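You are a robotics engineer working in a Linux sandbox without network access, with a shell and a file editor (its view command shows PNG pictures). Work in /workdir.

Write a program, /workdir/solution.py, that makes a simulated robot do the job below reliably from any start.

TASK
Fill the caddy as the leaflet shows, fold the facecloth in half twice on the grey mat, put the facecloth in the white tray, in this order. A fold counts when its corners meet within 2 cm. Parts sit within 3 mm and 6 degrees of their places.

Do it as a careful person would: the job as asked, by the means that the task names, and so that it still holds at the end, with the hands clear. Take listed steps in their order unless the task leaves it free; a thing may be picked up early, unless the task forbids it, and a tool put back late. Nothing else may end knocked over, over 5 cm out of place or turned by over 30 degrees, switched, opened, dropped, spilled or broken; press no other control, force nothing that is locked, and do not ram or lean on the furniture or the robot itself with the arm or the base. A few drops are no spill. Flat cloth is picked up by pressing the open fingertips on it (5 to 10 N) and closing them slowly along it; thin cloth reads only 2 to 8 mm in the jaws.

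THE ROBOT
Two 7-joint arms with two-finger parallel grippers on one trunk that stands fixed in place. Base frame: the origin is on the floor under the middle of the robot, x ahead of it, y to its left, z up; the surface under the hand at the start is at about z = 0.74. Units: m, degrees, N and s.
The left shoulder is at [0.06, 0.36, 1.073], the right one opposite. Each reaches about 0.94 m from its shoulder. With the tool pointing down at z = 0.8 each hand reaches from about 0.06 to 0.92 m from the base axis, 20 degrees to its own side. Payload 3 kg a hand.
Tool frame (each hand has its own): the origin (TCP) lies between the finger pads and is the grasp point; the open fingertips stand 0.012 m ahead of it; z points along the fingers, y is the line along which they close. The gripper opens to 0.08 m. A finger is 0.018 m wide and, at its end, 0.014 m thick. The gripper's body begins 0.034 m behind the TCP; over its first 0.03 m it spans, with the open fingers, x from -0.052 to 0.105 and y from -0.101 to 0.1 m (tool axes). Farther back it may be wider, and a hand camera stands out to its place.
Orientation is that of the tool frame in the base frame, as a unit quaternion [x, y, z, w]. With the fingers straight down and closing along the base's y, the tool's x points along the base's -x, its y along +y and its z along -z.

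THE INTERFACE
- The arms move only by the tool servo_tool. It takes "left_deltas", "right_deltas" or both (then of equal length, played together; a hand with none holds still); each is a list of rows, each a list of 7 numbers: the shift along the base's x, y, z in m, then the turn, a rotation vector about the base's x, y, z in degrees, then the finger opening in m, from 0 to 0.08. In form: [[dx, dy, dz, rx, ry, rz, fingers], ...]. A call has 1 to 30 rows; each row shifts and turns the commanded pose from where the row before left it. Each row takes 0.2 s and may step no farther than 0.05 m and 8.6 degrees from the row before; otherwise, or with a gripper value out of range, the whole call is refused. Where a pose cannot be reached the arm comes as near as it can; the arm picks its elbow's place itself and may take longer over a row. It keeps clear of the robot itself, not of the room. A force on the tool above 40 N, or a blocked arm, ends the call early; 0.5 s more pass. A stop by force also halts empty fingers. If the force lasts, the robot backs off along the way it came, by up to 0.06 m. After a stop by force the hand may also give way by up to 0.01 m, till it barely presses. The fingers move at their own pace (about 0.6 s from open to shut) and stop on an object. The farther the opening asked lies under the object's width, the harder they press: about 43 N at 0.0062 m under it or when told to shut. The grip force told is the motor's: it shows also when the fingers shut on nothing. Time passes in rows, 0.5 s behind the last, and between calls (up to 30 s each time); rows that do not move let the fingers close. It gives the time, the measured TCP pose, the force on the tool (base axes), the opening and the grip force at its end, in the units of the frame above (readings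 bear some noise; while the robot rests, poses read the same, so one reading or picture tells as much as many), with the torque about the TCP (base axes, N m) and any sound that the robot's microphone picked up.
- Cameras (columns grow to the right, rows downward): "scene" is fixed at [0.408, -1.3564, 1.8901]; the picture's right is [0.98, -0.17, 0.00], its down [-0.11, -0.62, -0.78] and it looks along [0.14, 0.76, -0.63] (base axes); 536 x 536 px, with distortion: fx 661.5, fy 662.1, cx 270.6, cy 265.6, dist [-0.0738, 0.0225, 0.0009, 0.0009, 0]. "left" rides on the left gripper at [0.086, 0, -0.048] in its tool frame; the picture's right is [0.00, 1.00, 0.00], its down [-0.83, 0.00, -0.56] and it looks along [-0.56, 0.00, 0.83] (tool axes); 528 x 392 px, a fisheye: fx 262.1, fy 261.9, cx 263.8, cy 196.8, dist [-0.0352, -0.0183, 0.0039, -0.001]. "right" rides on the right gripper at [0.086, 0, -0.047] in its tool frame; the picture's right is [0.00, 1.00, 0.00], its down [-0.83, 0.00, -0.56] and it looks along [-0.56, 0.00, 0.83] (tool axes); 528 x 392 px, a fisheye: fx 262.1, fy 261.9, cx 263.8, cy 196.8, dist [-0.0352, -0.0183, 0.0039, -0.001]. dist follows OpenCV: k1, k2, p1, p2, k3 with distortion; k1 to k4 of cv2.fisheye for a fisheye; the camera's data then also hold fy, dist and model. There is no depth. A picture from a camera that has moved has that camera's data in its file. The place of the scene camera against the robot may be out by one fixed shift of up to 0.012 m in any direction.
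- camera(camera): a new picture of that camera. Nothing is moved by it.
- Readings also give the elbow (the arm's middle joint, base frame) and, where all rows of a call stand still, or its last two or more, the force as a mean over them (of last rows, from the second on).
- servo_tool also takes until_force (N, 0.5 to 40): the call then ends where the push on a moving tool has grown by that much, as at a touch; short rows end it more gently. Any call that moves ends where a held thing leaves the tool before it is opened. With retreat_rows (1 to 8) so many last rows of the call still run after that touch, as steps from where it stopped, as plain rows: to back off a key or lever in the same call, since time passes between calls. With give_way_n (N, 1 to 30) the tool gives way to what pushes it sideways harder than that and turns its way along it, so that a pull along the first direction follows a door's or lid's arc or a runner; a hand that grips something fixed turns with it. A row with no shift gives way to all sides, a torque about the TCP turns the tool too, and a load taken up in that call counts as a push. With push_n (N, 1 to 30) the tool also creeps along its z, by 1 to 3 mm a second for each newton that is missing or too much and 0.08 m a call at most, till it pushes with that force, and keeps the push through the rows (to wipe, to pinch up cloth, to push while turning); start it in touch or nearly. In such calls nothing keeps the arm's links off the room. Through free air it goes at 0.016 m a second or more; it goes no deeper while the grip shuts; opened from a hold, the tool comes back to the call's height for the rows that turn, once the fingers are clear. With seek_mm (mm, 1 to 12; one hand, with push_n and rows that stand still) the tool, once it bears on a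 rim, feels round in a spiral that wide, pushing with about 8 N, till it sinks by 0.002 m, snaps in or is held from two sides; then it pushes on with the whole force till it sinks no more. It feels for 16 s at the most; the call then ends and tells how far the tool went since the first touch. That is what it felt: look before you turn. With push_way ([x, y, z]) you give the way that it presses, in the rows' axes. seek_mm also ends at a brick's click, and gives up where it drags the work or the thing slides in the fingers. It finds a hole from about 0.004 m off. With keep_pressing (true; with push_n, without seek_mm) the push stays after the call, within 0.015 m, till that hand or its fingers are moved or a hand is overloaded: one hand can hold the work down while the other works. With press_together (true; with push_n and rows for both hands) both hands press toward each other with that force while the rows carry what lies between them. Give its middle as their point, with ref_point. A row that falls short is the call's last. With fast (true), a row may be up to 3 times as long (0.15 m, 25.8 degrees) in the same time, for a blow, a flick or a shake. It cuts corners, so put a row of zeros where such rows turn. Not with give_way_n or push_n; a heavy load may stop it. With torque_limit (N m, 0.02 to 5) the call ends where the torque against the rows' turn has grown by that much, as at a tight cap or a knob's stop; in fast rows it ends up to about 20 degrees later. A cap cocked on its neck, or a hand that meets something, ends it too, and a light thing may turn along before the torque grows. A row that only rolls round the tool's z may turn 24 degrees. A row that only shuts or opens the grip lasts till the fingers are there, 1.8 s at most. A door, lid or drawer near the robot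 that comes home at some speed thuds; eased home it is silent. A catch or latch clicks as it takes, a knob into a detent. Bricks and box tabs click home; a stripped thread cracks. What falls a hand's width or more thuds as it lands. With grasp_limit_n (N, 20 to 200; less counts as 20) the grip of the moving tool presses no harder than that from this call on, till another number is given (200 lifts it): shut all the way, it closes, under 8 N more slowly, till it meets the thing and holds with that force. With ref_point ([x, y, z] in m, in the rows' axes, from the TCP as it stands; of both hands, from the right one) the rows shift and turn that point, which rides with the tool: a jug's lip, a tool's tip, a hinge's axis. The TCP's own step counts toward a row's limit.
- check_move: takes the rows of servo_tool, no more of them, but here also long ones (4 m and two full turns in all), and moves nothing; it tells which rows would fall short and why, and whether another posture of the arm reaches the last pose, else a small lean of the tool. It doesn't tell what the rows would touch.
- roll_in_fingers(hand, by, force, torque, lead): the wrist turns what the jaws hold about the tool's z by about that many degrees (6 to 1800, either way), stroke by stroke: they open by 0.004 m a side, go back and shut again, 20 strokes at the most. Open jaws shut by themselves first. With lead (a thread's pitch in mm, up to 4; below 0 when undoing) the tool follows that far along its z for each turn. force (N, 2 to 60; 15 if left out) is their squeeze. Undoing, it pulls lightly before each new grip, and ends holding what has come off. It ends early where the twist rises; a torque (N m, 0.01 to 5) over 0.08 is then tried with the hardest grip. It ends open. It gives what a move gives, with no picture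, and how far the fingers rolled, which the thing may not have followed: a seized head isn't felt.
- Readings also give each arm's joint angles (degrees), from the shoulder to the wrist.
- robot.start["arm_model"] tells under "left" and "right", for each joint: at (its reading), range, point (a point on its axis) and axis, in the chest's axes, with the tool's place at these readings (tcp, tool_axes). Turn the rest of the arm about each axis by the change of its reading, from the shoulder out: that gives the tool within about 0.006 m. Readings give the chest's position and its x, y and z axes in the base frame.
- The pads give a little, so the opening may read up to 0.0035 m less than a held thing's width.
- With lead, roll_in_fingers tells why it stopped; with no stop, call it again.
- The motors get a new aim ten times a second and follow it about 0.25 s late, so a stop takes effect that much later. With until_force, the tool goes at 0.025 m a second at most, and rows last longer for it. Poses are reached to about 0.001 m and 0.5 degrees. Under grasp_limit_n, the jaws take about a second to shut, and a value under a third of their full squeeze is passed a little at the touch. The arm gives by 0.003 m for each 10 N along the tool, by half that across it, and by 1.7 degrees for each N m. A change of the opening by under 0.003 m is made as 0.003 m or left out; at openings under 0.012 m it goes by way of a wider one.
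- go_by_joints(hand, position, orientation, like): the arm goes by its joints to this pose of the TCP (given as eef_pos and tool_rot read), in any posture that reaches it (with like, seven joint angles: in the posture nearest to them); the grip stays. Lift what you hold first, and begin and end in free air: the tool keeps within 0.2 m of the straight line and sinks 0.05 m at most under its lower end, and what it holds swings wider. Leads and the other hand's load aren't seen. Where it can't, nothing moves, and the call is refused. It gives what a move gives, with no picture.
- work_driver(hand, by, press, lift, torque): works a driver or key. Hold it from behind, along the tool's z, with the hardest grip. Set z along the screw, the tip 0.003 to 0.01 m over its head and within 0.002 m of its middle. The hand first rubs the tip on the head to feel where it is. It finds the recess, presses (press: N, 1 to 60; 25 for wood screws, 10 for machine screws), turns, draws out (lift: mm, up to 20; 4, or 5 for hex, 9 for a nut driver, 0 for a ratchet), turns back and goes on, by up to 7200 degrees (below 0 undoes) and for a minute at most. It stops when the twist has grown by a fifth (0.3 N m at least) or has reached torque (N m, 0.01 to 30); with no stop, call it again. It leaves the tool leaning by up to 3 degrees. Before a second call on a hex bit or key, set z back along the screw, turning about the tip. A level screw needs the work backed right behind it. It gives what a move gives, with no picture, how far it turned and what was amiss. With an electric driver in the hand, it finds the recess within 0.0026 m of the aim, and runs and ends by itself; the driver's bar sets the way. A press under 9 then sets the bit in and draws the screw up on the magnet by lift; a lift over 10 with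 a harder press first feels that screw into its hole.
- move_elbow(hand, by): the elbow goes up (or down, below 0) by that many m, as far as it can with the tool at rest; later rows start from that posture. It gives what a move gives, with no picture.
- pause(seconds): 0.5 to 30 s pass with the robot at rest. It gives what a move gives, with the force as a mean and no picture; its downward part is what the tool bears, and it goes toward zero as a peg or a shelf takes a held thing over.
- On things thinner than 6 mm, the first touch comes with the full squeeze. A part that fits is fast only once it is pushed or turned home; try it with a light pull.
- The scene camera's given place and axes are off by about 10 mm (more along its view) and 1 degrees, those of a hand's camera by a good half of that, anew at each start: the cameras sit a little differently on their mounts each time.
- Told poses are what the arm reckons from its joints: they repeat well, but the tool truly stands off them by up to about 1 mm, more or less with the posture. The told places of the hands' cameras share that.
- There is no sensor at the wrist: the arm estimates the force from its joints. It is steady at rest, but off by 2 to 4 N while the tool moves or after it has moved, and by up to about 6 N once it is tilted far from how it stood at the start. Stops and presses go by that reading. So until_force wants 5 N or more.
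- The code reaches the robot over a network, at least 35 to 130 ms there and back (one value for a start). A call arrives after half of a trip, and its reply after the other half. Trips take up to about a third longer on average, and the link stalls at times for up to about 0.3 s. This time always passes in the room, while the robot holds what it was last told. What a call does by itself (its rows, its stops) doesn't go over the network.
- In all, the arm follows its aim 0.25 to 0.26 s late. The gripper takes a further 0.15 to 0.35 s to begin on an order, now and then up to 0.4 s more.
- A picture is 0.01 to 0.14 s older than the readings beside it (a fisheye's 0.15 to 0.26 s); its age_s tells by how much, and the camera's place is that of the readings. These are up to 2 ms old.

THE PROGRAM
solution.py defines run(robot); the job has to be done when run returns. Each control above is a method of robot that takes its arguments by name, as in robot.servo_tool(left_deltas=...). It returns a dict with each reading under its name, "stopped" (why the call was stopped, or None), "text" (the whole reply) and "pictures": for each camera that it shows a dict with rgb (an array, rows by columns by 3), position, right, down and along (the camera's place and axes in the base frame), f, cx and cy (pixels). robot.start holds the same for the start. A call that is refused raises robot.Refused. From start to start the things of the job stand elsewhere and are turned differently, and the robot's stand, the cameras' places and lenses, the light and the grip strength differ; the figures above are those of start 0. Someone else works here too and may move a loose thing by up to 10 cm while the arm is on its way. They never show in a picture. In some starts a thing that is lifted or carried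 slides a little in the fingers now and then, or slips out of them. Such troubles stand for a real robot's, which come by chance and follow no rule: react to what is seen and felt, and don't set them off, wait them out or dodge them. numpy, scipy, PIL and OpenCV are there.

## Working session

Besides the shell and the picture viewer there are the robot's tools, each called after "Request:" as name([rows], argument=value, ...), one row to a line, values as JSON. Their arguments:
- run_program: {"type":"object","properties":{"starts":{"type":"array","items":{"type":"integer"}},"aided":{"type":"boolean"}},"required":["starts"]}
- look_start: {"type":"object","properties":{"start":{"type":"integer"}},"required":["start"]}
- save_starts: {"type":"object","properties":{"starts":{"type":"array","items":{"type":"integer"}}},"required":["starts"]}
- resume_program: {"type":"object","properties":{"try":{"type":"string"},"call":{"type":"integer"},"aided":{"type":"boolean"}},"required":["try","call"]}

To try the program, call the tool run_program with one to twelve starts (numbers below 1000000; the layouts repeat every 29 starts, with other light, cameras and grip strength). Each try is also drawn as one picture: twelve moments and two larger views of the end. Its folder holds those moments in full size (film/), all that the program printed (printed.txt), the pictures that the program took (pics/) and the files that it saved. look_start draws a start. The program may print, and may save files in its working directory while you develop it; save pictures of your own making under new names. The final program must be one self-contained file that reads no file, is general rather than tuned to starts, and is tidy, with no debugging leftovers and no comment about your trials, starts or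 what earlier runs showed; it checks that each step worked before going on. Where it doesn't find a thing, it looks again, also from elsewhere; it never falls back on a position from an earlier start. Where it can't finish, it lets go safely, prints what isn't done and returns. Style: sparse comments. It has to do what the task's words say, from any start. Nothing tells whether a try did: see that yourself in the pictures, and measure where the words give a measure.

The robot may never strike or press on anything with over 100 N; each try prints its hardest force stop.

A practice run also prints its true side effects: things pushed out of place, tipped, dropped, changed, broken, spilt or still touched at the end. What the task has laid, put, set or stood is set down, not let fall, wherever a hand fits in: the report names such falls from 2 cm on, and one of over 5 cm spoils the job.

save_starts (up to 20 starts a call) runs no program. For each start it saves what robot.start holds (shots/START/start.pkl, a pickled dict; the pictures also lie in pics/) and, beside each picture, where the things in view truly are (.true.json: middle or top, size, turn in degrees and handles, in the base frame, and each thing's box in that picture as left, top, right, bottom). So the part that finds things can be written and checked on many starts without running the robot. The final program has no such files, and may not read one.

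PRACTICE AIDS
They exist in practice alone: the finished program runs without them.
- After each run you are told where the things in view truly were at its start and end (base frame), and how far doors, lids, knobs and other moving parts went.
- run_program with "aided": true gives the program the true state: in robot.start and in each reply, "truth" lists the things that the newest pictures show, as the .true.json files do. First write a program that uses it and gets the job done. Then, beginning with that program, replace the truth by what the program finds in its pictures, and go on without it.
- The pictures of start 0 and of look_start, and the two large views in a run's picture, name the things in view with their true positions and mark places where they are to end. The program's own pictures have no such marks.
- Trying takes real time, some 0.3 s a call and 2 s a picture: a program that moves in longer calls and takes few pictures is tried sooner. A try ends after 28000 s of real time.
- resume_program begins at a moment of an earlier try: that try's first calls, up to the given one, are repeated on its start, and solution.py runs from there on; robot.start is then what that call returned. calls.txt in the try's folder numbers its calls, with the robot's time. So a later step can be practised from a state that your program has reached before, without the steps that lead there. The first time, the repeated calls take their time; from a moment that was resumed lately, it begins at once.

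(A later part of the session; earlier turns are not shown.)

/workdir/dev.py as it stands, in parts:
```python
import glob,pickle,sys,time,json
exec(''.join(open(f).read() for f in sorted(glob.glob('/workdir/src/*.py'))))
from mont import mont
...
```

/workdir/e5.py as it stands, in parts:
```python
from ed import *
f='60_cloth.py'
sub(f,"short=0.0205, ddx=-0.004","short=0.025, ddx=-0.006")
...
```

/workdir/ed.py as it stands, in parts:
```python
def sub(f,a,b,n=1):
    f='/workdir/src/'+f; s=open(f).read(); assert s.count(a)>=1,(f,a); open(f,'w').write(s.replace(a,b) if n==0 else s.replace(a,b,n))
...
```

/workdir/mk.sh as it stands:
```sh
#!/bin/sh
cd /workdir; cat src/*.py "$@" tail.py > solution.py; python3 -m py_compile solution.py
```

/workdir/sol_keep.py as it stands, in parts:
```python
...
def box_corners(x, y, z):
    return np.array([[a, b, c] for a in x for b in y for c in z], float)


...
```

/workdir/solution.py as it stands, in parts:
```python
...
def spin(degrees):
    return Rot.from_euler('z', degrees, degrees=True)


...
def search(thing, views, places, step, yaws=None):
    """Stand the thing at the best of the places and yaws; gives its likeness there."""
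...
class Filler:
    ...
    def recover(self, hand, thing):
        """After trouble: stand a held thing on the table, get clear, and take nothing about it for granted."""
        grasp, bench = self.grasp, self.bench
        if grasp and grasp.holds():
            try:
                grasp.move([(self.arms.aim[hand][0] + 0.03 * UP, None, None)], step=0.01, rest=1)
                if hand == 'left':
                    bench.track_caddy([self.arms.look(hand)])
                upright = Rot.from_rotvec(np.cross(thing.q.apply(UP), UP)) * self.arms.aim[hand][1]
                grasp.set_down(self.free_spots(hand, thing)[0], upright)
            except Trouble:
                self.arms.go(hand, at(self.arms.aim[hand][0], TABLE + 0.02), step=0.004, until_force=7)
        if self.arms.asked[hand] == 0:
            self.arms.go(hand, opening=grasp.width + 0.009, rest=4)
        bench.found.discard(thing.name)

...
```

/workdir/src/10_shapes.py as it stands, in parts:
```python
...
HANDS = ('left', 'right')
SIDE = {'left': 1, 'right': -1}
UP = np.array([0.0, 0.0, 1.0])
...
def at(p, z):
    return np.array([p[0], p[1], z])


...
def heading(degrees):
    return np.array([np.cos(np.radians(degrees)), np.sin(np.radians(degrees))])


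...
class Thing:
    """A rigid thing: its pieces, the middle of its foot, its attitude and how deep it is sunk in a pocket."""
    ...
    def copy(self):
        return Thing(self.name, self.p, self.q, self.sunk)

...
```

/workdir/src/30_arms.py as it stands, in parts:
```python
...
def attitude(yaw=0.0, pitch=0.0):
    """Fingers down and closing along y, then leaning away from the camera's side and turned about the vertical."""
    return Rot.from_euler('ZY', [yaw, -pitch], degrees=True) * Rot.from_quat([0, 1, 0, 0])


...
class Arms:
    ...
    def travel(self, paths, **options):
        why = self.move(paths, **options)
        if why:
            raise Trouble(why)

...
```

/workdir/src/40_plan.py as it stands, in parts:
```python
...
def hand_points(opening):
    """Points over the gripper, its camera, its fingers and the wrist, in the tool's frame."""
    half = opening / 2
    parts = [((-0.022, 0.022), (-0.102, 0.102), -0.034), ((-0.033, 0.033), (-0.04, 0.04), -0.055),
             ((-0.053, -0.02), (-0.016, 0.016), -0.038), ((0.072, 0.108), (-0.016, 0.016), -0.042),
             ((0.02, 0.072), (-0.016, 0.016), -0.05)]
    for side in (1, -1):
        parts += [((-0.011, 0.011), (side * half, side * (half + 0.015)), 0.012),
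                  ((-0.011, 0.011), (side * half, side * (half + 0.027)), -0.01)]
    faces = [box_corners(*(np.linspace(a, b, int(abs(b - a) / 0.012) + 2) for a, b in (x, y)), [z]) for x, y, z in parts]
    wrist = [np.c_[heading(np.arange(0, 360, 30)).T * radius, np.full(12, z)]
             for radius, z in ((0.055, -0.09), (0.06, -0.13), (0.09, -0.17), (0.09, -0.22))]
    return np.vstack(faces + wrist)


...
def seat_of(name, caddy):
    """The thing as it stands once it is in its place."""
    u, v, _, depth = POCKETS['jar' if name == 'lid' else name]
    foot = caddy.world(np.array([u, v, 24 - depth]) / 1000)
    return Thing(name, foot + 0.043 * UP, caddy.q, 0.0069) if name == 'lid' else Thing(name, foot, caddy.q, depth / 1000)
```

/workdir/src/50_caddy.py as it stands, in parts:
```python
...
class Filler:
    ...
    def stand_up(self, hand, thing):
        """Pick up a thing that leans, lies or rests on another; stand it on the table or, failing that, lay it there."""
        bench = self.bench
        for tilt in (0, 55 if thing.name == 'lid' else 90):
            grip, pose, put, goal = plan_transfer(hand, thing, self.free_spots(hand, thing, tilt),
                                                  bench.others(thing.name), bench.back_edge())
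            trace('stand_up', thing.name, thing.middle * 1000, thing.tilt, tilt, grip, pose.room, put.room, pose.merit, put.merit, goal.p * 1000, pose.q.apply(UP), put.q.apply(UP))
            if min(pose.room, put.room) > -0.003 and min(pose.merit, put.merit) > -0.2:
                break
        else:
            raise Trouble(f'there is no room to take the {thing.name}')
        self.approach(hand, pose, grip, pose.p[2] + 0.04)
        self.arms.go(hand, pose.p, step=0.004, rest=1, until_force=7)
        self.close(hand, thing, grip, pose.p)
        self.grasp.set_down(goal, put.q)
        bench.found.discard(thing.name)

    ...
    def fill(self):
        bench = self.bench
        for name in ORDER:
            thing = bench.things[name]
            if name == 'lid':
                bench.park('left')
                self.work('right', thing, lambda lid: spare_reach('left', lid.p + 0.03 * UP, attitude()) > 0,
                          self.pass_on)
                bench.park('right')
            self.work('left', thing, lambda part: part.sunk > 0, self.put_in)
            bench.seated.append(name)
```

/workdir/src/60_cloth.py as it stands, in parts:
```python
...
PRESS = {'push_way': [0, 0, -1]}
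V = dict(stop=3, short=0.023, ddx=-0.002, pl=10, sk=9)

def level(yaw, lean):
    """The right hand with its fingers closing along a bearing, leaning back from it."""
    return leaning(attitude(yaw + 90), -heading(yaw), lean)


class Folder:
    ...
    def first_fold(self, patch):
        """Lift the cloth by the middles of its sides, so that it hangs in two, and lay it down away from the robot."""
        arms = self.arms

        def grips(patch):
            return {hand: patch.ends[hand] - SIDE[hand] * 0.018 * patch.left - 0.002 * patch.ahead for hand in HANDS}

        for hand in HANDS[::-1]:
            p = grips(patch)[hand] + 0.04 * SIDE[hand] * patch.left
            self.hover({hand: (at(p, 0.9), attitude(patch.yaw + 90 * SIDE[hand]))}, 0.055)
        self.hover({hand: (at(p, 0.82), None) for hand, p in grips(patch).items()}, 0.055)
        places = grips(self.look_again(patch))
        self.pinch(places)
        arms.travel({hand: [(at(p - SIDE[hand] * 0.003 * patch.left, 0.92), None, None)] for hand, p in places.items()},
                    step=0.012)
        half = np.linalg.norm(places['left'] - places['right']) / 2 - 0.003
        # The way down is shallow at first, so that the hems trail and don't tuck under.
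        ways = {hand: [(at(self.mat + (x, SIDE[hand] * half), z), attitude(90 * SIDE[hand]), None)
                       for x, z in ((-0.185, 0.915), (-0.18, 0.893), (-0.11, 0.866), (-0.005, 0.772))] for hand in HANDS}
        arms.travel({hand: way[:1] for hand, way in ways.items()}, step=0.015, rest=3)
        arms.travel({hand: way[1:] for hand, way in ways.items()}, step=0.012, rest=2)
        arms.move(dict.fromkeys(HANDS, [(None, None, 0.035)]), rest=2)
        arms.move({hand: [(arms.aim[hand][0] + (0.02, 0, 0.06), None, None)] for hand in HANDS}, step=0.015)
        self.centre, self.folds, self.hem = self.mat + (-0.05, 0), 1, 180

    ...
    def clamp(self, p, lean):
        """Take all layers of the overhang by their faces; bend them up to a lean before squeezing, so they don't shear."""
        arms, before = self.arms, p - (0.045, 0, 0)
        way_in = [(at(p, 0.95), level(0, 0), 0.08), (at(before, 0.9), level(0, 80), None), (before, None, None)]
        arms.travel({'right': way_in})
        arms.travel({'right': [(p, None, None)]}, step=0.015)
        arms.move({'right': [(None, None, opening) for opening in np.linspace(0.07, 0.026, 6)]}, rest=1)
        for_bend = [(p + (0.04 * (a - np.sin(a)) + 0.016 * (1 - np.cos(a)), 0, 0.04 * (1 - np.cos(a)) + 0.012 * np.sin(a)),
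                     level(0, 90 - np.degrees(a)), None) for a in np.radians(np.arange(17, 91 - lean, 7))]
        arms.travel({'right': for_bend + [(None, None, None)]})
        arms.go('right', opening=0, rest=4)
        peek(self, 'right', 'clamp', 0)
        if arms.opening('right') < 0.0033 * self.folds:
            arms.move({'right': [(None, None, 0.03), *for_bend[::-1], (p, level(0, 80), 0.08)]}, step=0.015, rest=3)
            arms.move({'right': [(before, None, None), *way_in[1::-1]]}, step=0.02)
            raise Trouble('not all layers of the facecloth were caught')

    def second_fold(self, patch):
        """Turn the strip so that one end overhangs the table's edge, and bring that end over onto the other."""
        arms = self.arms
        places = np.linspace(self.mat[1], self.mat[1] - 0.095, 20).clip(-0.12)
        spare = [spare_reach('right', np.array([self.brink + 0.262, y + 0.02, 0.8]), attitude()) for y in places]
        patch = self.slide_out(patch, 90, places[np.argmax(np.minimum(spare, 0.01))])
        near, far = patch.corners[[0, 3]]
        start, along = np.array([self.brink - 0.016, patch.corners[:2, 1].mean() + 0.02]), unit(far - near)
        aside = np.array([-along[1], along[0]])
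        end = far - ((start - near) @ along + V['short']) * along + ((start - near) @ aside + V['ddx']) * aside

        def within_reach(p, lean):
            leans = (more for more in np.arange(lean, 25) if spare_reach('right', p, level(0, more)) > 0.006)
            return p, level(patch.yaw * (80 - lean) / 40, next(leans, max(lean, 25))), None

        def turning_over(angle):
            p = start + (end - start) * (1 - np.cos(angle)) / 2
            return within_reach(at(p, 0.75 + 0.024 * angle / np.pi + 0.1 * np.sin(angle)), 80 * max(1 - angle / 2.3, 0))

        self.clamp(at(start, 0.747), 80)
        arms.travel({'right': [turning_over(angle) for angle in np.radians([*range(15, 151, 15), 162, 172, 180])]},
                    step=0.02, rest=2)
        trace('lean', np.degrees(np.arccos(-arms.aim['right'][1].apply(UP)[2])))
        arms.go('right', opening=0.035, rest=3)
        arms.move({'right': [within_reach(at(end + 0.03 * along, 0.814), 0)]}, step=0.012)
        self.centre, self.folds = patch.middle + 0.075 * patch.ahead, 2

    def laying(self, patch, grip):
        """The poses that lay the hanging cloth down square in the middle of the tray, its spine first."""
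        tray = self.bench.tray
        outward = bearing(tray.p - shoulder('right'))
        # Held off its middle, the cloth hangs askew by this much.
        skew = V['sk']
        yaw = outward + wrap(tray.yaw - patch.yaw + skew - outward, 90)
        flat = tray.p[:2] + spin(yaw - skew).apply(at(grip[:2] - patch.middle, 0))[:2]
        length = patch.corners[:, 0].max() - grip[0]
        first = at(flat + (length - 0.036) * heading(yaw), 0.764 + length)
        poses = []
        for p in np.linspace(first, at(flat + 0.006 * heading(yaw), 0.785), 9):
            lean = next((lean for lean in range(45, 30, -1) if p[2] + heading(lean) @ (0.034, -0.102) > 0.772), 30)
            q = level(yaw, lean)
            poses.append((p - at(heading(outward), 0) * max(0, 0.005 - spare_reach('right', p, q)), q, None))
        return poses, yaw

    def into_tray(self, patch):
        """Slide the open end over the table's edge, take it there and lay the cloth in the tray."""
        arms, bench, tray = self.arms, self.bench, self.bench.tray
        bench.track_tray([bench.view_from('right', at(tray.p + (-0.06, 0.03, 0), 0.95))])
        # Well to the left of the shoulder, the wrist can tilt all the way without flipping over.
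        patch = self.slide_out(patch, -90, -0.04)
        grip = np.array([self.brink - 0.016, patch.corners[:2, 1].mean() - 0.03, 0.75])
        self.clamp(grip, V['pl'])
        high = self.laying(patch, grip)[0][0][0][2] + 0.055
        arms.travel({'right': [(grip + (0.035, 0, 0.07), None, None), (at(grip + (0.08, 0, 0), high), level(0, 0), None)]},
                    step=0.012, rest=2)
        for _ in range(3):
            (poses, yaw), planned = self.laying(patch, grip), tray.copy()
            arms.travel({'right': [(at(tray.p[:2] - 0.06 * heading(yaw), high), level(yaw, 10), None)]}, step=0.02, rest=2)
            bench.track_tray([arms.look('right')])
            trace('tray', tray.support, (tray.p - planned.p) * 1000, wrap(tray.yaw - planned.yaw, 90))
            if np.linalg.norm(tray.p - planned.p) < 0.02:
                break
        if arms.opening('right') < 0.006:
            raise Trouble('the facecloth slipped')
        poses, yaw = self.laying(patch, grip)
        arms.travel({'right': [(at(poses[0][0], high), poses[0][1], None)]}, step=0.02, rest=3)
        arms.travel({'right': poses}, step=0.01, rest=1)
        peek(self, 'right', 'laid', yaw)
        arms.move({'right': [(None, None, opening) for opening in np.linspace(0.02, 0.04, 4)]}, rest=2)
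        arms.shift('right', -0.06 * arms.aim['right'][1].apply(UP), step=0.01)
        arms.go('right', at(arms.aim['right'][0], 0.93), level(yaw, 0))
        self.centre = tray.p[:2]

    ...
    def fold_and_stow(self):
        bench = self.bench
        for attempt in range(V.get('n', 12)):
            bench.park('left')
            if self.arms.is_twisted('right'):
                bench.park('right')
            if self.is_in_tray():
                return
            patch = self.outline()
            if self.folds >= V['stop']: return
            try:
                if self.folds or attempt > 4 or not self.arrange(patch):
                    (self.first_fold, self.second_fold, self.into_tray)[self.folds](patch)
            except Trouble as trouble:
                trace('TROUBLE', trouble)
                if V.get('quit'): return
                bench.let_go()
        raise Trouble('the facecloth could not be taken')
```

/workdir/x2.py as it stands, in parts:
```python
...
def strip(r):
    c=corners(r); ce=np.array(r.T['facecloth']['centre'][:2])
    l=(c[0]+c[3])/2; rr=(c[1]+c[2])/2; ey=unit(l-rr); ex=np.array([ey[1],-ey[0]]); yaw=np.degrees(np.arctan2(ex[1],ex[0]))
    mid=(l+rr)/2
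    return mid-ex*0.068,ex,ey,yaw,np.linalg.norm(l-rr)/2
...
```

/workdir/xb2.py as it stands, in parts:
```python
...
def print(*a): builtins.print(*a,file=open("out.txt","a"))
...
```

```bash
cd /workdir; python3 - <<'E'
from ed import *
sub('60_cloth.py',"V = dict(stop=3, short=0.023, ddx=-0.002, pl=10, sk=9)","""# The flap of the second fold is let down this far short of the corners and to one side of them; it then falls on them.
FLAP = (0.023, -0.002)
# Held off its middle, the folded cloth hangs askew by this many degrees.
SKEW = 9
V = dict(stop=3)""")
sub('60_cloth.py',"V['short']","FLAP[0]")
sub('60_cloth.py',"V['ddx']","FLAP[1]")
sub('60_cloth.py',"""        # Held off its middle, the cloth hangs askew by this much.
        skew = V['sk']
""","")
sub('60_cloth.py',"tray.yaw - patch.yaw + skew - outward","tray.yaw - patch.yaw + SKEW - outward")
sub('60_cloth.py',"spin(yaw - skew)","spin(yaw - SKEW)")
sub('60_cloth.py',"self.clamp(grip, V['pl'])","self.clamp(grip, 10)")
E
cat > final.py <<'E'
import glob,re,subprocess
out=[]
for f in sorted(glob.glob('src/*.py')):
    for l in open(f):
        s=l.strip()
        if re.match(r"(if patch: )?(trace|truth_cloth|peek)\(",s) or s.startswith(('V = dict','if self.folds >= V','if V.get(')): continue
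        out.append(l.replace("V.get('n', 12)","12"))
src=''.join(out)
src=src.replace("except Trouble as trouble:\n                self.recover","except Trouble:\n                self.recover").replace("except Trouble as trouble:\n                bench.let_go","except Trouble:\n                bench.let_go")
assert not re.search(r"\b(trace|truth|peek|V)\b",src), re.findall(r".*\b(?:trace|truth|peek|V)\b.*",src)
open('solution.py','w').write(src); open('final_solution.py','w').write(src)
compile(src,'s','exec')
for i,l in enumerate(src.split('\n')):
    if len(l)>120: print('long',i+1,len(l),l.strip()[:60])
print(len(src.split('\n')),'lines')
E
python3 final.py; python3 -m pyflakes solution.py 2>&1 | head; cat ed.py
```

```text
long 636 121 faces = [box_corners(*(np.linspace(a, b, int(abs(b - a) / 0.
long 712 121 return Thing(name, foot + 0.043 * UP, caddy.q, 0.0069) if na
long 1044 121 """Pick up a thing that leans, lies or rests on another; sta
long 1354 121 for x, z in ((-0.185, 0.915), (-0.18, 0.893), (-0.11, 0.866)
long 1377 123 """Take all layers of the overhang by their faces; bend them
long 1383 123 for_bend = [(p + (0.04 * (a - np.sin(a)) + 0.016 * (1 - np.c
long 1442 123 arms.travel({'right': [(grip + (0.035, 0, 0.07), None, None)
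long 1446 123 arms.travel({'right': [(at(tray.p[:2] - 0.06 * heading(yaw),
1501 lines
python3.13: No module named pyflakes
def sub(f,a,b,n=1):
    f='/workdir/src/'+f; s=open(f).read(); assert s.count(a)>=1,(f,a); open(f,'w').write(s.replace(a,b) if n==0 else s.replace(a,b,n))
def between(f,a,b,new):
    f='/workdir/src/'+f; s=open(f).read(); i=s.index(a); j=s.index(b,i) if b else len(s); open(f,'w').write(s[:i]+new+s[j:])
```

```bash
cd /workdir; python3 - <<'E'
from ed import *
sub('40_plan.py',"""    faces = [box_corners(*(np.linspace(a, b, int(abs(b - a) / 0.012) + 2) for a, b in (x, y)), [z]) for x, y, z in parts]""",
"""    faces = [box_corners(*(np.linspace(a, b, int(abs(b - a) / 0.012) + 2) for a, b in (x, y)), [z])
             for x, y, z in parts]""")
sub('40_plan.py',"""    return Thing(name, foot + 0.043 * UP, caddy.q, 0.0069) if name == 'lid' else Thing(name, foot, caddy.q, depth / 1000)""",
"""    if name == 'lid':
        return Thing(name, foot + 0.043 * UP, caddy.q, 0.0069)
    return Thing(name, foot, caddy.q, depth / 1000)""")
sub('50_caddy.py',"Pick up a thing that leans, lies or rests on another; stand it on the table or, failing that, lay it there.","Pick up a thing that leans, lies or rests on another; stand it on the table, or else lay it there.")
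sub('60_cloth.py',"""        ways = {hand: [(at(self.mat + (x, SIDE[hand] * half), z), attitude(90 * SIDE[hand]), None)
                       for x, z in ((-0.185, 0.915), (-0.18, 0.893), (-0.11, 0.866), (-0.005, 0.772))] for hand in HANDS}""",
"""        path = (-0.185, 0.915), (-0.18, 0.893), (-0.11, 0.866), (-0.005, 0.772)
        ways = {hand: [(at(self.mat + (x, SIDE[hand] * half), z), attitude(90 * SIDE[hand]), None) for x, z in path]
                for hand in HANDS}""")
sub('60_cloth.py',"Take all layers of the overhang by their faces; bend them up to a lean before squeezing, so they don't shear.","Take all layers of the overhang by their faces; bend them up before squeezing, so that they don't shear.")
sub('60_cloth.py',"""        for_bend = [(p + (0.04 * (a - np.sin(a)) + 0.016 * (1 - np.cos(a)), 0, 0.04 * (1 - np.cos(a)) + 0.012 * np.sin(a)),
                     level(0, 90 - np.degrees(a)), None) for a in np.radians(np.arange(17, 91 - lean, 7))]
        arms.travel({'right': for_bend + [(None, None, None)]})""","""        bend = []
        for angle in np.arange(17, 91 - lean, 7):
            cos, sin = heading(angle)
            by = 0.04 * (np.radians(angle) - sin) + 0.016 * (1 - cos), 0, 0.04 * (1 - cos) + 0.012 * sin
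            bend.append((p + by, level(0, 90 - angle), None))
        arms.travel({'right': bend}, rest=1)""")
sub('60_cloth.py',"*for_bend[::-1]","*bend[::-1]")
sub('60_cloth.py',"""        arms.travel({'right': [(grip + (0.035, 0, 0.07), None, None), (at(grip + (0.08, 0, 0), high), level(0, 0), None)]},
                    step=0.012, rest=2)""","""        way_up = [(grip + (0.035, 0, 0.07), None, None), (at(grip + (0.08, 0, 0), high), level(0, 0), None)]
        arms.travel({'right': way_up}, step=0.012, rest=2)""")
sub('60_cloth.py',"""            arms.travel({'right': [(at(tray.p[:2] - 0.06 * heading(yaw), high), level(yaw, 10), None)]}, step=0.02, rest=2)""",
"""            over = at(tray.p[:2] - 0.06 * heading(yaw), high)
            arms.travel({'right': [(over, level(yaw, 10), None)]}, step=0.02, rest=2)""")
E
python3 final.py; cat sm.py; ls runs/092_start290; cat runs/092_start290/printed.txt | head; cat runs/045*/../045*/result* 2>/dev/null | head -5
```

```text
1509 lines
# summary of runs: sm.py run
import glob,re,sys
for d in sorted(glob.glob(f'runs/{int(sys.argv[1]):03d}_*'),key=lambda d:int(d.split('start')[1])):
    txt=open(d+'/out.txt').read().split('\n'); o=d.split('_')[1]+':'; n={}
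    for l in txt:
        w=l.split()
        if len(w)>2 and w[1] in('down','seek'): n[w[2]]=n.get(w[2],'')+w[1][0]
    print(o,' '.join(f'{k[:4]}:{v}' for k,v in n.items()))
    for l in txt:
        w=l.split()
        if len(w)>1 and (w[1] in('TROUBLE','find','stand_up','neighbour','pull') or 'Error' in l or 'Trouble:' in l or 'Refused' in l or (w[1]=='seen' and 0.0<float(w[3])<0.68) or (w[1]=='there' and max(float(w[3]),float(w[4]))<0.6)): print('   ',re.sub(' +',' ',l)[:150])
calls.txt
film
film.png
log.pkl
out.txt
pics
printed.txt
solution.py
```

Request:
run_program(starts=[1000,1001,1002,1003,1004,1005,1006,1007])

```text
start 1000: the program ran to its end; ended at 511 s after 238 calls; force stops 0; side effects: none; picture: runs/093_start1000/film.png
truly, at the start (base frame, m): manicure caddy middle [0.82, 0.175, 0.752], turned -93.0 degrees; hand mist bottle middle [0.655, 0.064, 0.783], turned -158.0 degrees; cotton pad jar middle [0.716, 0.367, 0.765], turned -76.0 degrees; buffer block middle [0.652, 0.151, 0.782], turned -165.0 degrees; hand balm tub middle [0.641, 0.231, 0.766], turned -68.0 degrees; finger bowl middle [0.56, 0.382, 0.757], turned -40.0 degrees; cuticle oil dropper middle [0.583, 0.189, 0.775], turned -34.0 degrees; scrubbing brush middle [0.574, 0.106, 0.752], turned -91.0 degrees; wooden jar lid middle [0.655, -0.453, 0.753], turned -117.0 degrees; facecloth middle [0.706, -0.186, 0.743], its own corners [[0.537, -0.055, 0.743], [0.584, -0.352, 0.743], [0.865, -0.313, 0.743], [0.818, -0.016, 0.744]], 100% lying open; grey mat top [0.695, -0.16, 0.74], turned -90.0 degrees; tray top [0.832, -0.497, 0.744], turned -96.0 degrees
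truly, at the end (base frame, m): manicure caddy middle [0.82, 0.175, 0.752], turned -93.0 degrees; hand mist bottle middle [0.857, 0.258, 0.794], turned -146.0 degrees; cotton pad jar middle [0.851, 0.195, 0.777], turned -38.0 degrees; buffer block middle [0.849, 0.134, 0.79], turned 177.0 degrees; hand balm tub middle [0.847, 0.085, 0.778], turned 9.0 degrees; finger bowl middle [0.79, 0.252, 0.772], turned -81.0 degrees; cuticle oil dropper middle [0.784, 0.187, 0.787], turned -20.0 degrees; scrubbing brush middle [0.782, 0.115, 0.77], turned -93.0 degrees; wooden jar lid middle [0.851, 0.195, 0.808], turned -51.0 degrees; facecloth middle [0.828, -0.499, 0.758], its own corners [[0.739, -0.548, 0.752], [0.741, -0.545, 0.76], [0.754, -0.546, 0.764], [0.744, -0.54, 0.747]], 26% lying open; grey mat top [0.695, -0.16, 0.74], turned -90.0 degrees; tray top [0.832, -0.497, 0.744], turned -96.0 degrees; white tray middle [0.832, -0.497, 0.755], turned -96.0 degrees

start 1001: the program ran to its end; ended at 493 s after 237 calls; force stops 0; side effects: none; picture: runs/093_start1001/film.png
truly, at the start (base frame, m): manicure caddy middle [0.793, 0.304, 0.752], turned -96.0 degrees; hand mist bottle middle [0.659, 0.256, 0.783], turned -3.0 degrees; cotton pad jar middle [0.617, 0.348, 0.765], turned -52.0 degrees; buffer block middle [0.775, 0.468, 0.782], turned 155.0 degrees; hand balm tub middle [0.713, 0.137, 0.766], turned 90.0 degrees; finger bowl middle [0.551, 0.221, 0.757], turned -64.0 degrees; cuticle oil dropper middle [0.623, 0.167, 0.775], turned -82.0 degrees; scrubbing brush middle [0.651, 0.415, 0.752], turned 179.0 degrees; wooden jar lid middle [0.612, -0.34, 0.753], turned -9.0 degrees; facecloth middle [0.72, -0.062, 0.743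], its own corners [[0.564, 0.085, 0.743], [0.583, -0.215, 0.743], [0.866, -0.204, 0.743], [0.848, 0.096, 0.744]], 100% lying open; grey mat top [0.695, -0.06, 0.74], turned -90.0 degrees; tray top [0.795, -0.416, 0.744], turned -103.0 degrees
truly, at the end (base frame, m): manicure caddy middle [0.793, 0.304, 0.752], turned -96.0 degrees; hand mist bottle middle [0.834, 0.385, 0.794], turned 6.0 degrees; cotton pad jar middle [0.825, 0.322, 0.777], turned -141.0 degrees; buffer block middle [0.821, 0.261, 0.79], turned 84.0 degrees; hand balm tub middle [0.816, 0.213, 0.778], turned 169.0 degrees; finger bowl middle [0.767, 0.381, 0.772], turned -88.0 degrees; cuticle oil dropper middle [0.758, 0.318, 0.787], turned -68.0 degrees; scrubbing brush middle [0.753, 0.245, 0.77], turned 84.0 degrees; wooden jar lid middle [0.826, 0.322, 0.808], turned 46.0 degrees; facecloth middle [0.792, -0.416, 0.758], its own corners [[0.697, -0.453, 0.752], [0.699, -0.452, 0.761], [0.712, -0.454, 0.765], [0.704, -0.445, 0.747]], 27% lying open; grey mat top [0.695, -0.06, 0.74], turned -90.0 degrees; tray top [0.795, -0.416, 0.744], turned -103.0 degrees; white tray middle [0.795, -0.416, 0.755], turned -103.0 degrees

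start 1002: the program ran to its end; ended at 858 s after 380 calls; force stops 0; side effects: none; picture: runs/093_start1002/film.png
truly, at the start (base frame, m): manicure caddy middle [0.752, 0.221, 0.752], turned 92.0 degrees; hand mist bottle middle [0.841, 0.385, 0.783], turned 78.0 degrees; cotton pad jar middle [0.812, 0.491, 0.765], turned -120.0 degrees; buffer block middle [0.749, 0.4, 0.782], turned 4.0 degrees; hand balm tub middle [0.564, 0.354, 0.766], turned 49.0 degrees; finger bowl middle [0.578, 0.503, 0.757], turned -29.0 degrees; cuticle oil dropper middle [0.62, 0.294, 0.775], turned -128.0 degrees; scrubbing brush middle [0.598, 0.151, 0.752], turned 126.0 degrees; wooden jar lid middle [0.593, -0.416, 0.753], turned -78.0 degrees; facecloth middle [0.707, -0.082, 0.743], its own corners [[0.543, 0.056, 0.743], [0.579, -0.243, 0.743], [0.861, -0.215, 0.743], [0.826, 0.083, 0.744]], 100% lying open; grey mat top [0.695, -0.06, 0.74], turned -90.0 degrees; tray top [0.788, -0.383, 0.744], turned -72.0 degrees
truly, at the end (base frame, m): manicure caddy middle [0.752, 0.221, 0.752], turned 92.0 degrees; hand mist bottle middle [0.724, 0.136, 0.794], turned 175.0 degrees; cotton pad jar middle [0.723, 0.198, 0.777], turned -84.0 degrees; buffer block middle [0.718, 0.259, 0.79], turned -88.0 degrees; hand balm tub middle [0.716, 0.308, 0.778], turned 65.0 degrees; finger bowl middle [0.79, 0.148, 0.772], turned -83.0 degrees; cuticle oil dropper middle [0.789, 0.213, 0.787], turned -119.0 degrees; scrubbing brush middle [0.784, 0.284, 0.77], turned -87.0 degrees; wooden jar lid middle [0.724, 0.198, 0.808], turned -27.0 degrees; facecloth middle [0.787, -0.382, 0.756], its own corners [[0.729, -0.466, 0.753], [0.728, -0.467, 0.761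], [0.74, -0.462, 0.765], [0.731, -0.457, 0.747]], 27% lying open; grey mat top [0.695, -0.06, 0.74], turned -90.0 degrees; tray top [0.788, -0.383, 0.744], turned -72.0 degrees; white tray middle [0.788, -0.383, 0.755], turned -72.0 degrees

start 1003: the program ran to its end; ended at 476 s after 227 calls; force stops 0; side effects: none; picture: runs/093_start1003/film.png
truly, at the start (base frame, m): manicure caddy middle [0.835, 0.34, 0.752], turned -87.0 degrees; hand mist bottle middle [0.665, 0.371, 0.783], turned -71.0 degrees; cotton pad jar middle [0.675, 0.274, 0.765], turned -107.0 degrees; buffer block middle [0.804, 0.542, 0.782], turned 50.0 degrees; hand balm tub middle [0.689, 0.184, 0.766], turned -1.0 degrees; finger bowl middle [0.66, 0.518, 0.757], turned 9.0 degrees; cuticle oil dropper middle [0.766, 0.18, 0.775], turned -162.0 degrees; scrubbing brush middle [0.608, 0.403, 0.752], turned 86.0 degrees; wooden jar lid middle [0.663, -0.336, 0.753], turned -51.0 degrees; facecloth middle [0.773, -0.036, 0.743], its own corners [[0.626, 0.12, 0.743], [0.626, -0.181, 0.743], [0.91, -0.187, 0.743], [0.91, 0.114, 0.744]], 100% lying open; grey mat top [0.745, -0.01, 0.74], turned -90.0 degrees; tray top [0.857, -0.311, 0.744], turned -95.0 degrees; white tray middle [0.857, -0.311, 0.755], turned -95.0 degrees
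truly, at the end (base frame, m): manicure caddy middle [0.835, 0.34, 0.752], turned -87.0 degrees; hand mist bottle middle [0.862, 0.426, 0.794], turned -66.0 degrees; cotton pad jar middle [0.864, 0.364, 0.777], turned -35.0 degrees; buffer block middle [0.869, 0.302, 0.79], turned 3.0 degrees; hand balm tub middle [0.872, 0.254, 0.778], turned 9.0 degrees; finger bowl middle [0.797, 0.413, 0.772], turned -43.0 degrees; cuticle oil dropper middle [0.799, 0.348, 0.787], turned -144.0 degrees; scrubbing brush middle [0.805, 0.276, 0.77], turned 93.0 degrees; wooden jar lid middle [0.865, 0.364, 0.808], turned 7.0 degrees; facecloth middle [0.858, -0.312, 0.759], its own corners [[0.773, -0.363, 0.753], [0.769, -0.36, 0.761], [0.783, -0.36, 0.765], [0.779, -0.354, 0.747]], 27% lying open; grey mat top [0.745, -0.01, 0.74], turned -90.0 degrees; tray top [0.857, -0.311, 0.744], turned -95.0 degrees; white tray middle [0.857, -0.311, 0.755], turned -95.0 degrees

start 1004: the program ran to its end; ended at 479 s after 234 calls; force stops 0; side effects: none; picture: runs/093_start1004/film.png
truly, at the start (base frame, m): manicure caddy middle [0.788, 0.153, 0.752], turned -87.0 degrees; hand mist bottle middle [0.648, 0.266, 0.783], turned -120.0 degrees; cotton pad jar middle [0.657, 0.395, 0.765], turned 55.0 degrees; buffer block middle [0.653, 0.119, 0.782], turned 123.0 degrees; hand balm tub middle [0.675, 0.041, 0.766], turned -10.0 degrees; finger bowl middle [0.549, 0.261, 0.757], turned -154.0 degrees; cuticle oil dropper middle [0.732, 0.351, 0.775], turned -140.0 degrees; scrubbing brush middle [0.556, 0.084, 0.752], turned -106.0 degrees; wooden jar lid middle [0.558, -0.471, 0.753], turned -37.0 degrees; facecloth middle [0.729, -0.173, 0.743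], its own corners [[0.575, -0.024, 0.743], [0.59, -0.325, 0.743], [0.873, -0.317, 0.743], [0.858, -0.016, 0.744]], 100% lying open; grey mat top [0.695, -0.16, 0.74], turned -90.0 degrees; tray top [0.729, -0.461, 0.744], turned -97.0 degrees; white tray middle [0.729, -0.461, 0.755], turned -97.0 degrees
truly, at the end (base frame, m): manicure caddy middle [0.783, 0.15, 0.752], turned -86.0 degrees; hand mist bottle middle [0.811, 0.237, 0.794], turned -126.0 degrees; cotton pad jar middle [0.812, 0.175, 0.777], turned 99.0 degrees; buffer block middle [0.818, 0.112, 0.79], turned -176.0 degrees; hand balm tub middle [0.821, 0.065, 0.778], turned -141.0 degrees; finger bowl middle [0.745, 0.223, 0.772], turned 179.0 degrees; cuticle oil dropper middle [0.747, 0.159, 0.787], turned -137.0 degrees; scrubbing brush middle [0.754, 0.087, 0.77], turned -86.0 degrees; wooden jar lid middle [0.811, 0.175, 0.808], turned 37.0 degrees; facecloth middle [0.728, -0.459, 0.756], its own corners [[0.644, -0.515, 0.753], [0.639, -0.512, 0.761], [0.651, -0.512, 0.765], [0.651, -0.509, 0.747]], 27% lying open; grey mat top [0.695, -0.16, 0.74], turned -90.0 degrees; tray top [0.729, -0.461, 0.744], turned -97.0 degrees; white tray middle [0.729, -0.461, 0.755], turned -97.0 degrees

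start 1005: the program ran to its end; ended at 487 s after 234 calls; force stops 0; side effects: none; picture: runs/093_start1005/film.png
truly, at the start (base frame, m): manicure caddy middle [0.801, 0.151, 0.752], turned -94.0 degrees; hand mist bottle middle [0.829, 0.358, 0.783], turned 142.0 degrees; cotton pad jar middle [0.59, 0.208, 0.765], turned -98.0 degrees; buffer block middle [0.675, 0.191, 0.782], turned -67.0 degrees; hand balm tub middle [0.643, 0.285, 0.766], turned -86.0 degrees; finger bowl middle [0.515, 0.296, 0.757], turned 120.0 degrees; cuticle oil dropper middle [0.714, 0.328, 0.775], turned 121.0 degrees; scrubbing brush middle [0.621, 0.051, 0.752], turned -73.0 degrees; wooden jar lid middle [0.615, -0.397, 0.753], turned 50.0 degrees; facecloth middle [0.713, -0.152, 0.743], its own corners [[0.592, 0.024, 0.743], [0.547, -0.273, 0.743], [0.826, -0.321, 0.743], [0.87, -0.023, 0.744]], 100% lying open; grey mat top [0.695, -0.16, 0.74], turned -90.0 degrees; tray top [0.792, -0.474, 0.744], turned -102.0 degrees; white tray middle [0.792, -0.474, 0.755], turned -102.0 degrees; manicure leaflet middle [1.032, 0.021, 0.873], turned -101.0 degrees
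truly, at the end (base frame, m): manicure caddy middle [0.801, 0.151, 0.752], turned -94.0 degrees; hand mist bottle middle [0.839, 0.235, 0.794], turned 131.0 degrees; cotton pad jar middle [0.832, 0.172, 0.777], turned -56.0 degrees; buffer block middle [0.83, 0.11, 0.79], turned -93.0 degrees; hand balm tub middle [0.827, 0.062, 0.778], turned -90.0 degrees; finger bowl middle [0.772, 0.229, 0.772], turned 84.0 degrees; cuticle oil dropper middle [0.766, 0.164, 0.787], turned 121.0 degrees; scrubbing brush middle [0.763, 0.092, 0.77], turned -94.0 degrees; wooden jar lid middle [0.832, 0.172, 0.808], turned 101.0 degrees; facecloth middle [0.791, -0.473, 0.756], its own corners [[0.699, -0.519, 0.753], [0.698, -0.517, 0.761], [0.711, -0.518, 0.765], [0.706, -0.512, 0.747]], 27% lying open; grey mat top [0.695, -0.16, 0.74], turned -90.0 degrees; tray top [0.792, -0.474, 0.744], turned -102.0 degrees; white tray middle [0.792, -0.474, 0.755], turned -102.0 degrees

start 1006: the program ran to its end; ended at 489 s after 228 calls; force stops 0; side effects: none; picture: runs/093_start1006/film.png
truly, at the start (base frame, m): manicure caddy middle [0.846, 0.371, 0.752], turned 89.0 degrees; hand mist bottle middle [0.745, 0.457, 0.783], turned -81.0 degrees; cotton pad jar middle [0.789, 0.578, 0.765], turned 2.0 degrees; buffer block middle [0.651, 0.233, 0.782], turned -4.0 degrees; hand balm tub middle [0.715, 0.239, 0.766], turned -69.0 degrees; finger bowl middle [0.62, 0.525, 0.757], turned 3.0 degrees; cuticle oil dropper middle [0.676, 0.429, 0.775], turned 143.0 degrees; scrubbing brush middle [0.673, 0.369, 0.752], turned 167.0 degrees; wooden jar lid middle [0.614, -0.297, 0.753], turned -117.0 degrees; facecloth middle [0.769, 0.021, 0.743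], its own corners [[0.63, 0.184, 0.743], [0.615, -0.117, 0.743], [0.898, -0.136, 0.743], [0.913, 0.164, 0.744]], 100% lying open; grey mat top [0.745, 0.04, 0.74], turned -90.0 degrees; tray top [0.787, -0.31, 0.744], turned -93.0 degrees; white tray middle [0.787, -0.31, 0.755], turned -93.0 degrees
truly, at the end (base frame, m): manicure caddy middle [0.809, 0.365, 0.752], turned 83.0 degrees; hand mist bottle middle [0.766, 0.284, 0.794], turned -98.0 degrees; cotton pad jar middle [0.776, 0.347, 0.777], turned 25.0 degrees; buffer block middle [0.781, 0.409, 0.79], turned 83.0 degrees; hand balm tub middle [0.788, 0.457, 0.778], turned -106.0 degrees; finger bowl middle [0.833, 0.287, 0.772], turned -53.0 degrees; cuticle oil dropper middle [0.843, 0.351, 0.787], turned 129.0 degrees; scrubbing brush middle [0.85, 0.423, 0.77], turned -97.0 degrees; wooden jar lid middle [0.776, 0.347, 0.808], turned -68.0 degrees; facecloth middle [0.786, -0.313, 0.759], its own corners [[0.697, -0.364, 0.752], [0.699, -0.36, 0.76], [0.713, -0.36, 0.765], [0.705, -0.354, 0.747]], 27% lying open; grey mat top [0.745, 0.04, 0.74], turned -90.0 degrees; tray top [0.787, -0.31, 0.744], turned -93.0 degrees; white tray middle [0.787, -0.31, 0.755], turned -93.0 degrees

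start 1007: the program ran to its end; ended at 523 s after 251 calls; force stops 0; side effects: none; picture: runs/093_start1007/film.png
truly, at the start (base frame, m): manicure caddy middle [0.806, 0.32, 0.752], turned -99.0 degrees; hand mist bottle middle [0.563, 0.36, 0.783], turned 103.0 degrees; cotton pad jar middle [0.687, 0.5, 0.765], turned -40.0 degrees; buffer block middle [0.649, 0.417, 0.782], turned -33.0 degrees; hand balm tub middle [0.652, 0.201, 0.766], turned 165.0 degrees; finger bowl middle [0.56, 0.437, 0.757], turned 159.0 degrees; cuticle oil dropper middle [0.667, 0.256, 0.775], turned 149.0 degrees; scrubbing brush middle [0.666, 0.36, 0.752], turned 4.0 degrees; wooden jar lid middle [0.56, -0.293, 0.753], turned 117.0 degrees; facecloth middle [0.706, 0.012, 0.743], its own corners [[0.557, 0.166, 0.743], [0.561, -0.135, 0.743], [0.845, -0.137, 0.743], [0.841, 0.164, 0.744]], 100% lying open; grey mat top [0.695, -0.01, 0.74], turned -90.0 degrees; tray top [0.741, -0.296, 0.744], turned -89.0 degrees; white tray middle [0.741, -0.296, 0.755], turned -89.0 degrees
truly, at the end (base frame, m): manicure caddy middle [0.806, 0.32, 0.752], turned -99.0 degrees; hand mist bottle middle [0.851, 0.399, 0.794], turned 106.0 degrees; cotton pad jar middle [0.839, 0.337, 0.777], turned -23.0 degrees; buffer block middle [0.832, 0.276, 0.79], turned -99.0 degrees; hand balm tub middle [0.825, 0.228, 0.778], turned -138.0 degrees; finger bowl middle [0.785, 0.399, 0.772], turned 103.0 degrees; cuticle oil dropper middle [0.773, 0.335, 0.787], turned 149.0 degrees; scrubbing brush middle [0.763, 0.264, 0.77], turned 81.0 degrees; facecloth middle [0.738, -0.297, 0.756], its own corners [[0.657, -0.362, 0.753], [0.659, -0.356, 0.761], [0.672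, -0.356, 0.765], [0.662, -0.355, 0.747]], 27% lying open; grey mat top [0.695, -0.01, 0.74], turned -90.0 degrees; tray top [0.741, -0.296, 0.744], turned -89.0 degrees; white tray middle [0.741, -0.296, 0.755], turned -89.0 degrees
```

View /workdir/runs/093_start1007/film.png

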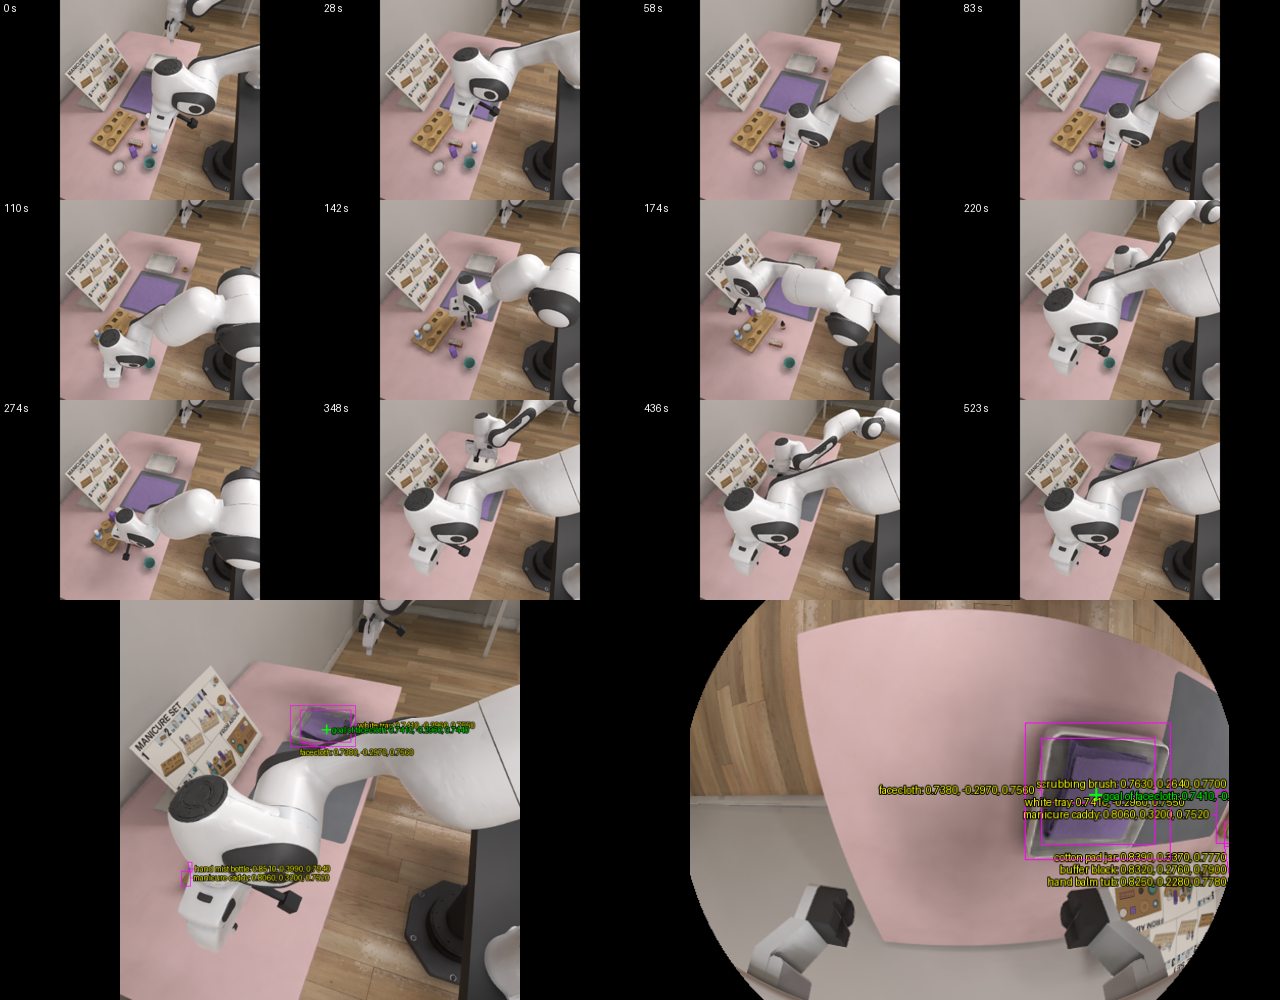

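```bash
cd /workdir; ls runs/093_start1007 runs/093_start1007/film; ls runs/093_start1007/pics | wc -l; cat runs/093_*/printed.txt; head -c 600 runs/093_start1002/calls.txt
```

```text
runs/093_start1007:
calls.txt
film
film.png
pics
printed.txt
solution.py

runs/093_start1007/film:
00_0s.png
01_28s.png
02_58s.png
03_83s.png
04_110s.png
05_142s.png
06_174s.png
07_220s.png
08_274s.png
09_348s.png
10_436s.png
11_523s.png
116
1 1.8 s servo_tool
2 1.9 s camera
3 5.1 s servo_tool
4 5.1 s camera
5 9.8 s servo_tool
6 9.8 s camera
7 12.2 s servo_tool
8 12.3 s camera
9 16.0 s servo_tool
10 16.1 s camera
11 20.4 s servo_tool
12 23.4 s servo_tool
13 23.5 s camera
14 26.6 s servo_tool
15 26.7 s camera
16 29.8 s servo_tool
17 29.9 s camera
18 32.7 s servo_tool
19 32.7 s camera
20 36.0 s servo_tool
21 36.0 s camera
22 39.2 s servo_tool
23 39.2 s camera
24 49.5 s servo_tool
25 50.8 s servo_tool
26 50.9 s camera
27 52.0 s servo_tool
28 54.4 s servo_tool
29 56.7 s servo_tool
30 58.1 s servo_tool
31 59.4 s servo_tool
32 61.3 s se
```

```bash
cd /workdir; cat > mont.py <<'E'
import sys,glob,cv2,numpy as np
def mont(files,cols=4,w=400,out='v/m.png'):
    ims=[]
    for f in files:
        im=cv2.imread(f); 
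        if 'scene' not in f and 'film' not in f: im=im[::-1,::-1].copy()
        im=cv2.resize(im,(w,w*3//4),interpolation=cv2.INTER_AREA); cv2.putText(im,f.split('start')[1].replace('/pics/',' ').replace('.png',''),(3,14),0,0.45,(0,255,255),1); ims.append(im)
    while len(ims)%cols: ims.append(0*ims[0])
    cv2.imwrite(out,np.vstack([np.hstack(ims[i:i+cols]) for i in range(0,len(ims),cols)]))
E
python3 - <<'E'
import glob
from mont import mont
a=sorted(glob.glob('runs/093_start1007/pics/*left.png')); print(len(a),[x[-13:] for x in a[-4:]])
b=sorted(glob.glob('runs/093_start1002/pics/*.png')); print(len(b),' '.join(x.split('/')[-1][:5] for x in b))
mont(a[-3:-1],2,500)
E
```

```text
36 ['/202_left.png', '/210_left.png', '/215_left.png', '/223_left.png']
85 000_l 000_r 000_s 002_r 005_r 007_r 010_r 012_r 016_l 019_l 021_l 024_l 026_l 029_l 033_l 043_l 045_l 048_l 052_l 062_l 065_l 067_l 079_l 081_l 084_l 096_l 098_l 100_l 111_l 113_l 115_l 126_l 128_l 130_l 141_l 143_l 145_l 157_l 159_l 161_l 176_l 178_l 180_l 184_l 191_l 197_l 200_l 208_l 213_l 216_l 224_l 229_l 232_l 240_l 245_l 249_r 264_l 271_l 278_l 286_l 288_l 290_l 293_l 301_l 306_l 309_l 317_l 323_l 326_l 333_l 339_l 342_l 349_l 354_l 358_r 362_l 363_r 377_r 385_r 396_r 398_r 408_r 416_r 424_r 426_r
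```

View /workdir/v/m.png

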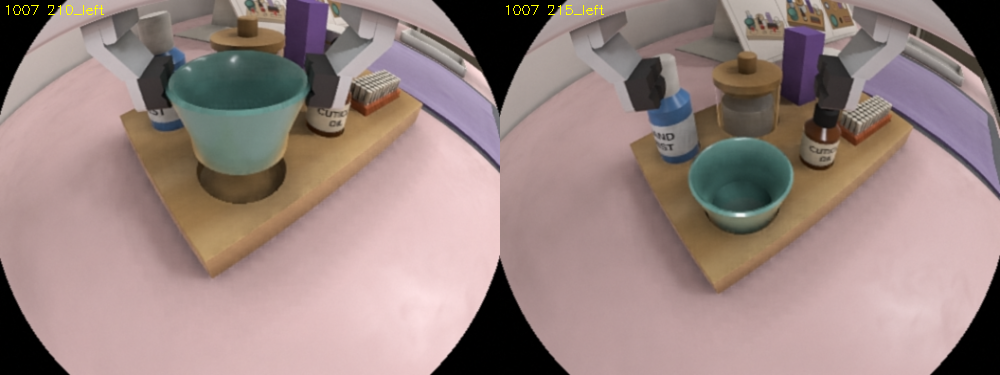

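```bash
cd /workdir; python3 - <<'E'
import glob
from mont import mont
b=sorted(glob.glob('runs/093_start1002/pics/*left.png'))
b=[x for x in b if 176<=int(x.split('/')[-1][:3])<=354]
mont(b,6,250)
E
awk '$1>=165 && $1<=320 {printf "%s:%s:%s ", $1,$2,substr($4,1,3)}' runs/093_start1002/calls.txt
```

```text
165:408.0:ser 166:409.8:ser 167:409.8:cam 168:410.9:ser 169:413.2:ser 170:415.6:ser 171:417.0:ser 172:421.3:ser 173:423.3:ser 174:423.4:cam 175:424.8:ser 176:428.3:ser 177:430.7:ser 178:432.5:ser 179:432.6:cam 180:436.4:ser 181:438.9:ser 182:439.0:cam 183:440.1:ser 184:442.2:ser 185:444.2:ser 186:445.6:ser 187:448.4:ser 188:450.0:ser 189:450.1:cam 190:451.5:ser 191:455.1:ser 192:457.1:ser 193:458.9:ser 194:458.9:cam 195:460.8:ser 196:462.1:ser 197:462.2:cam 198:463.3:ser 199:465.8:ser 200:467.8:ser 201:469.2:ser 202:473.2:ser 203:474.8:ser 204:474.9:cam 205:476.3:ser 206:480.2:ser 207:482.2:ser 208:484.0:ser 209:484.1:cam 210:487.8:ser 211:489.6:ser 212:491.5:ser 213:491.6:cam 214:492.7:ser 215:494.4:ser 216:496.4:ser 217:497.8:ser 218:502.2:ser 219:503.4:ser 220:506.6:ser 221:508.6:ser 222:510.4:ser 223:514.2:ser 224:518.1:ser 225:520.1:ser 226:520.2:cam 227:521.2:ser 228:523.0:ser 229:525.0:ser 230:526.4:ser 231:529.9:ser 232:531.4:ser 233:531.5:cam 234:532.9:ser 235:535.8:ser 236:537.0:ser 237:537.9:ser 238:540.2:ser 239:541.5:ser 240:541.6:cam 241:545.1:ser 242:547.4:ser 243:550.4:ser 244:552.4:ser 245:554.2:ser 246:557.1:ser 247:557.2:cam 248:560.1:ser 249:560.2:cam 250:563.1:ser 251:563.2:cam 252:567.0:ser 253:569.0:ser 254:569.1:cam 255:570.1:ser 256:571.9:ser 257:573.9:ser 258:575.3:ser 259:579.4:ser 260:580.9:ser 261:581.0:cam 262:582.4:ser 263:585.6:ser 264:587.5:ser 265:589.3:ser 266:589.4:cam 267:591.8:ser 268:593.8:ser 269:594.0:cam 270:595.1:ser 271:597.0:ser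 272:599.4:ser 273:600.8:ser 274:607.5:ser 275:608.9:ser 276:610.9:ser 277:611.0:cam 278:612.4:ser 279:615.5:ser 280:617.7:ser 281:619.4:ser 282:619.5:cam 283:626.2:ser 284:627.8:ser 285:627.9:cam 286:628.9:ser 287:631.5:ser 288:633.5:ser 289:634.8:ser 290:638.4:ser 291:640.3:ser 292:640.4:cam 293:641.8:ser 294:645.5:ser 295:647.5:ser 296:649.2:ser 297:649.3:cam 298:652.7:ser 299:654.7:ser 300:654.8:cam 301:655.8:ser 302:657.8:ser 303:659.7:ser 304:661.1:ser 305:666.4:ser 306:668.4:ser 307:668.4:cam 308:669.8:ser 309:673.3:ser 310:675.2:ser 311:677.0:ser 312:677.1:cam 313:680.6:ser 314:683.9:ser 315:684.0:cam 316:688.0:ser 317:692.0:ser 318:694.0:ser 319:694.0:cam 320:694.2:cam 
```

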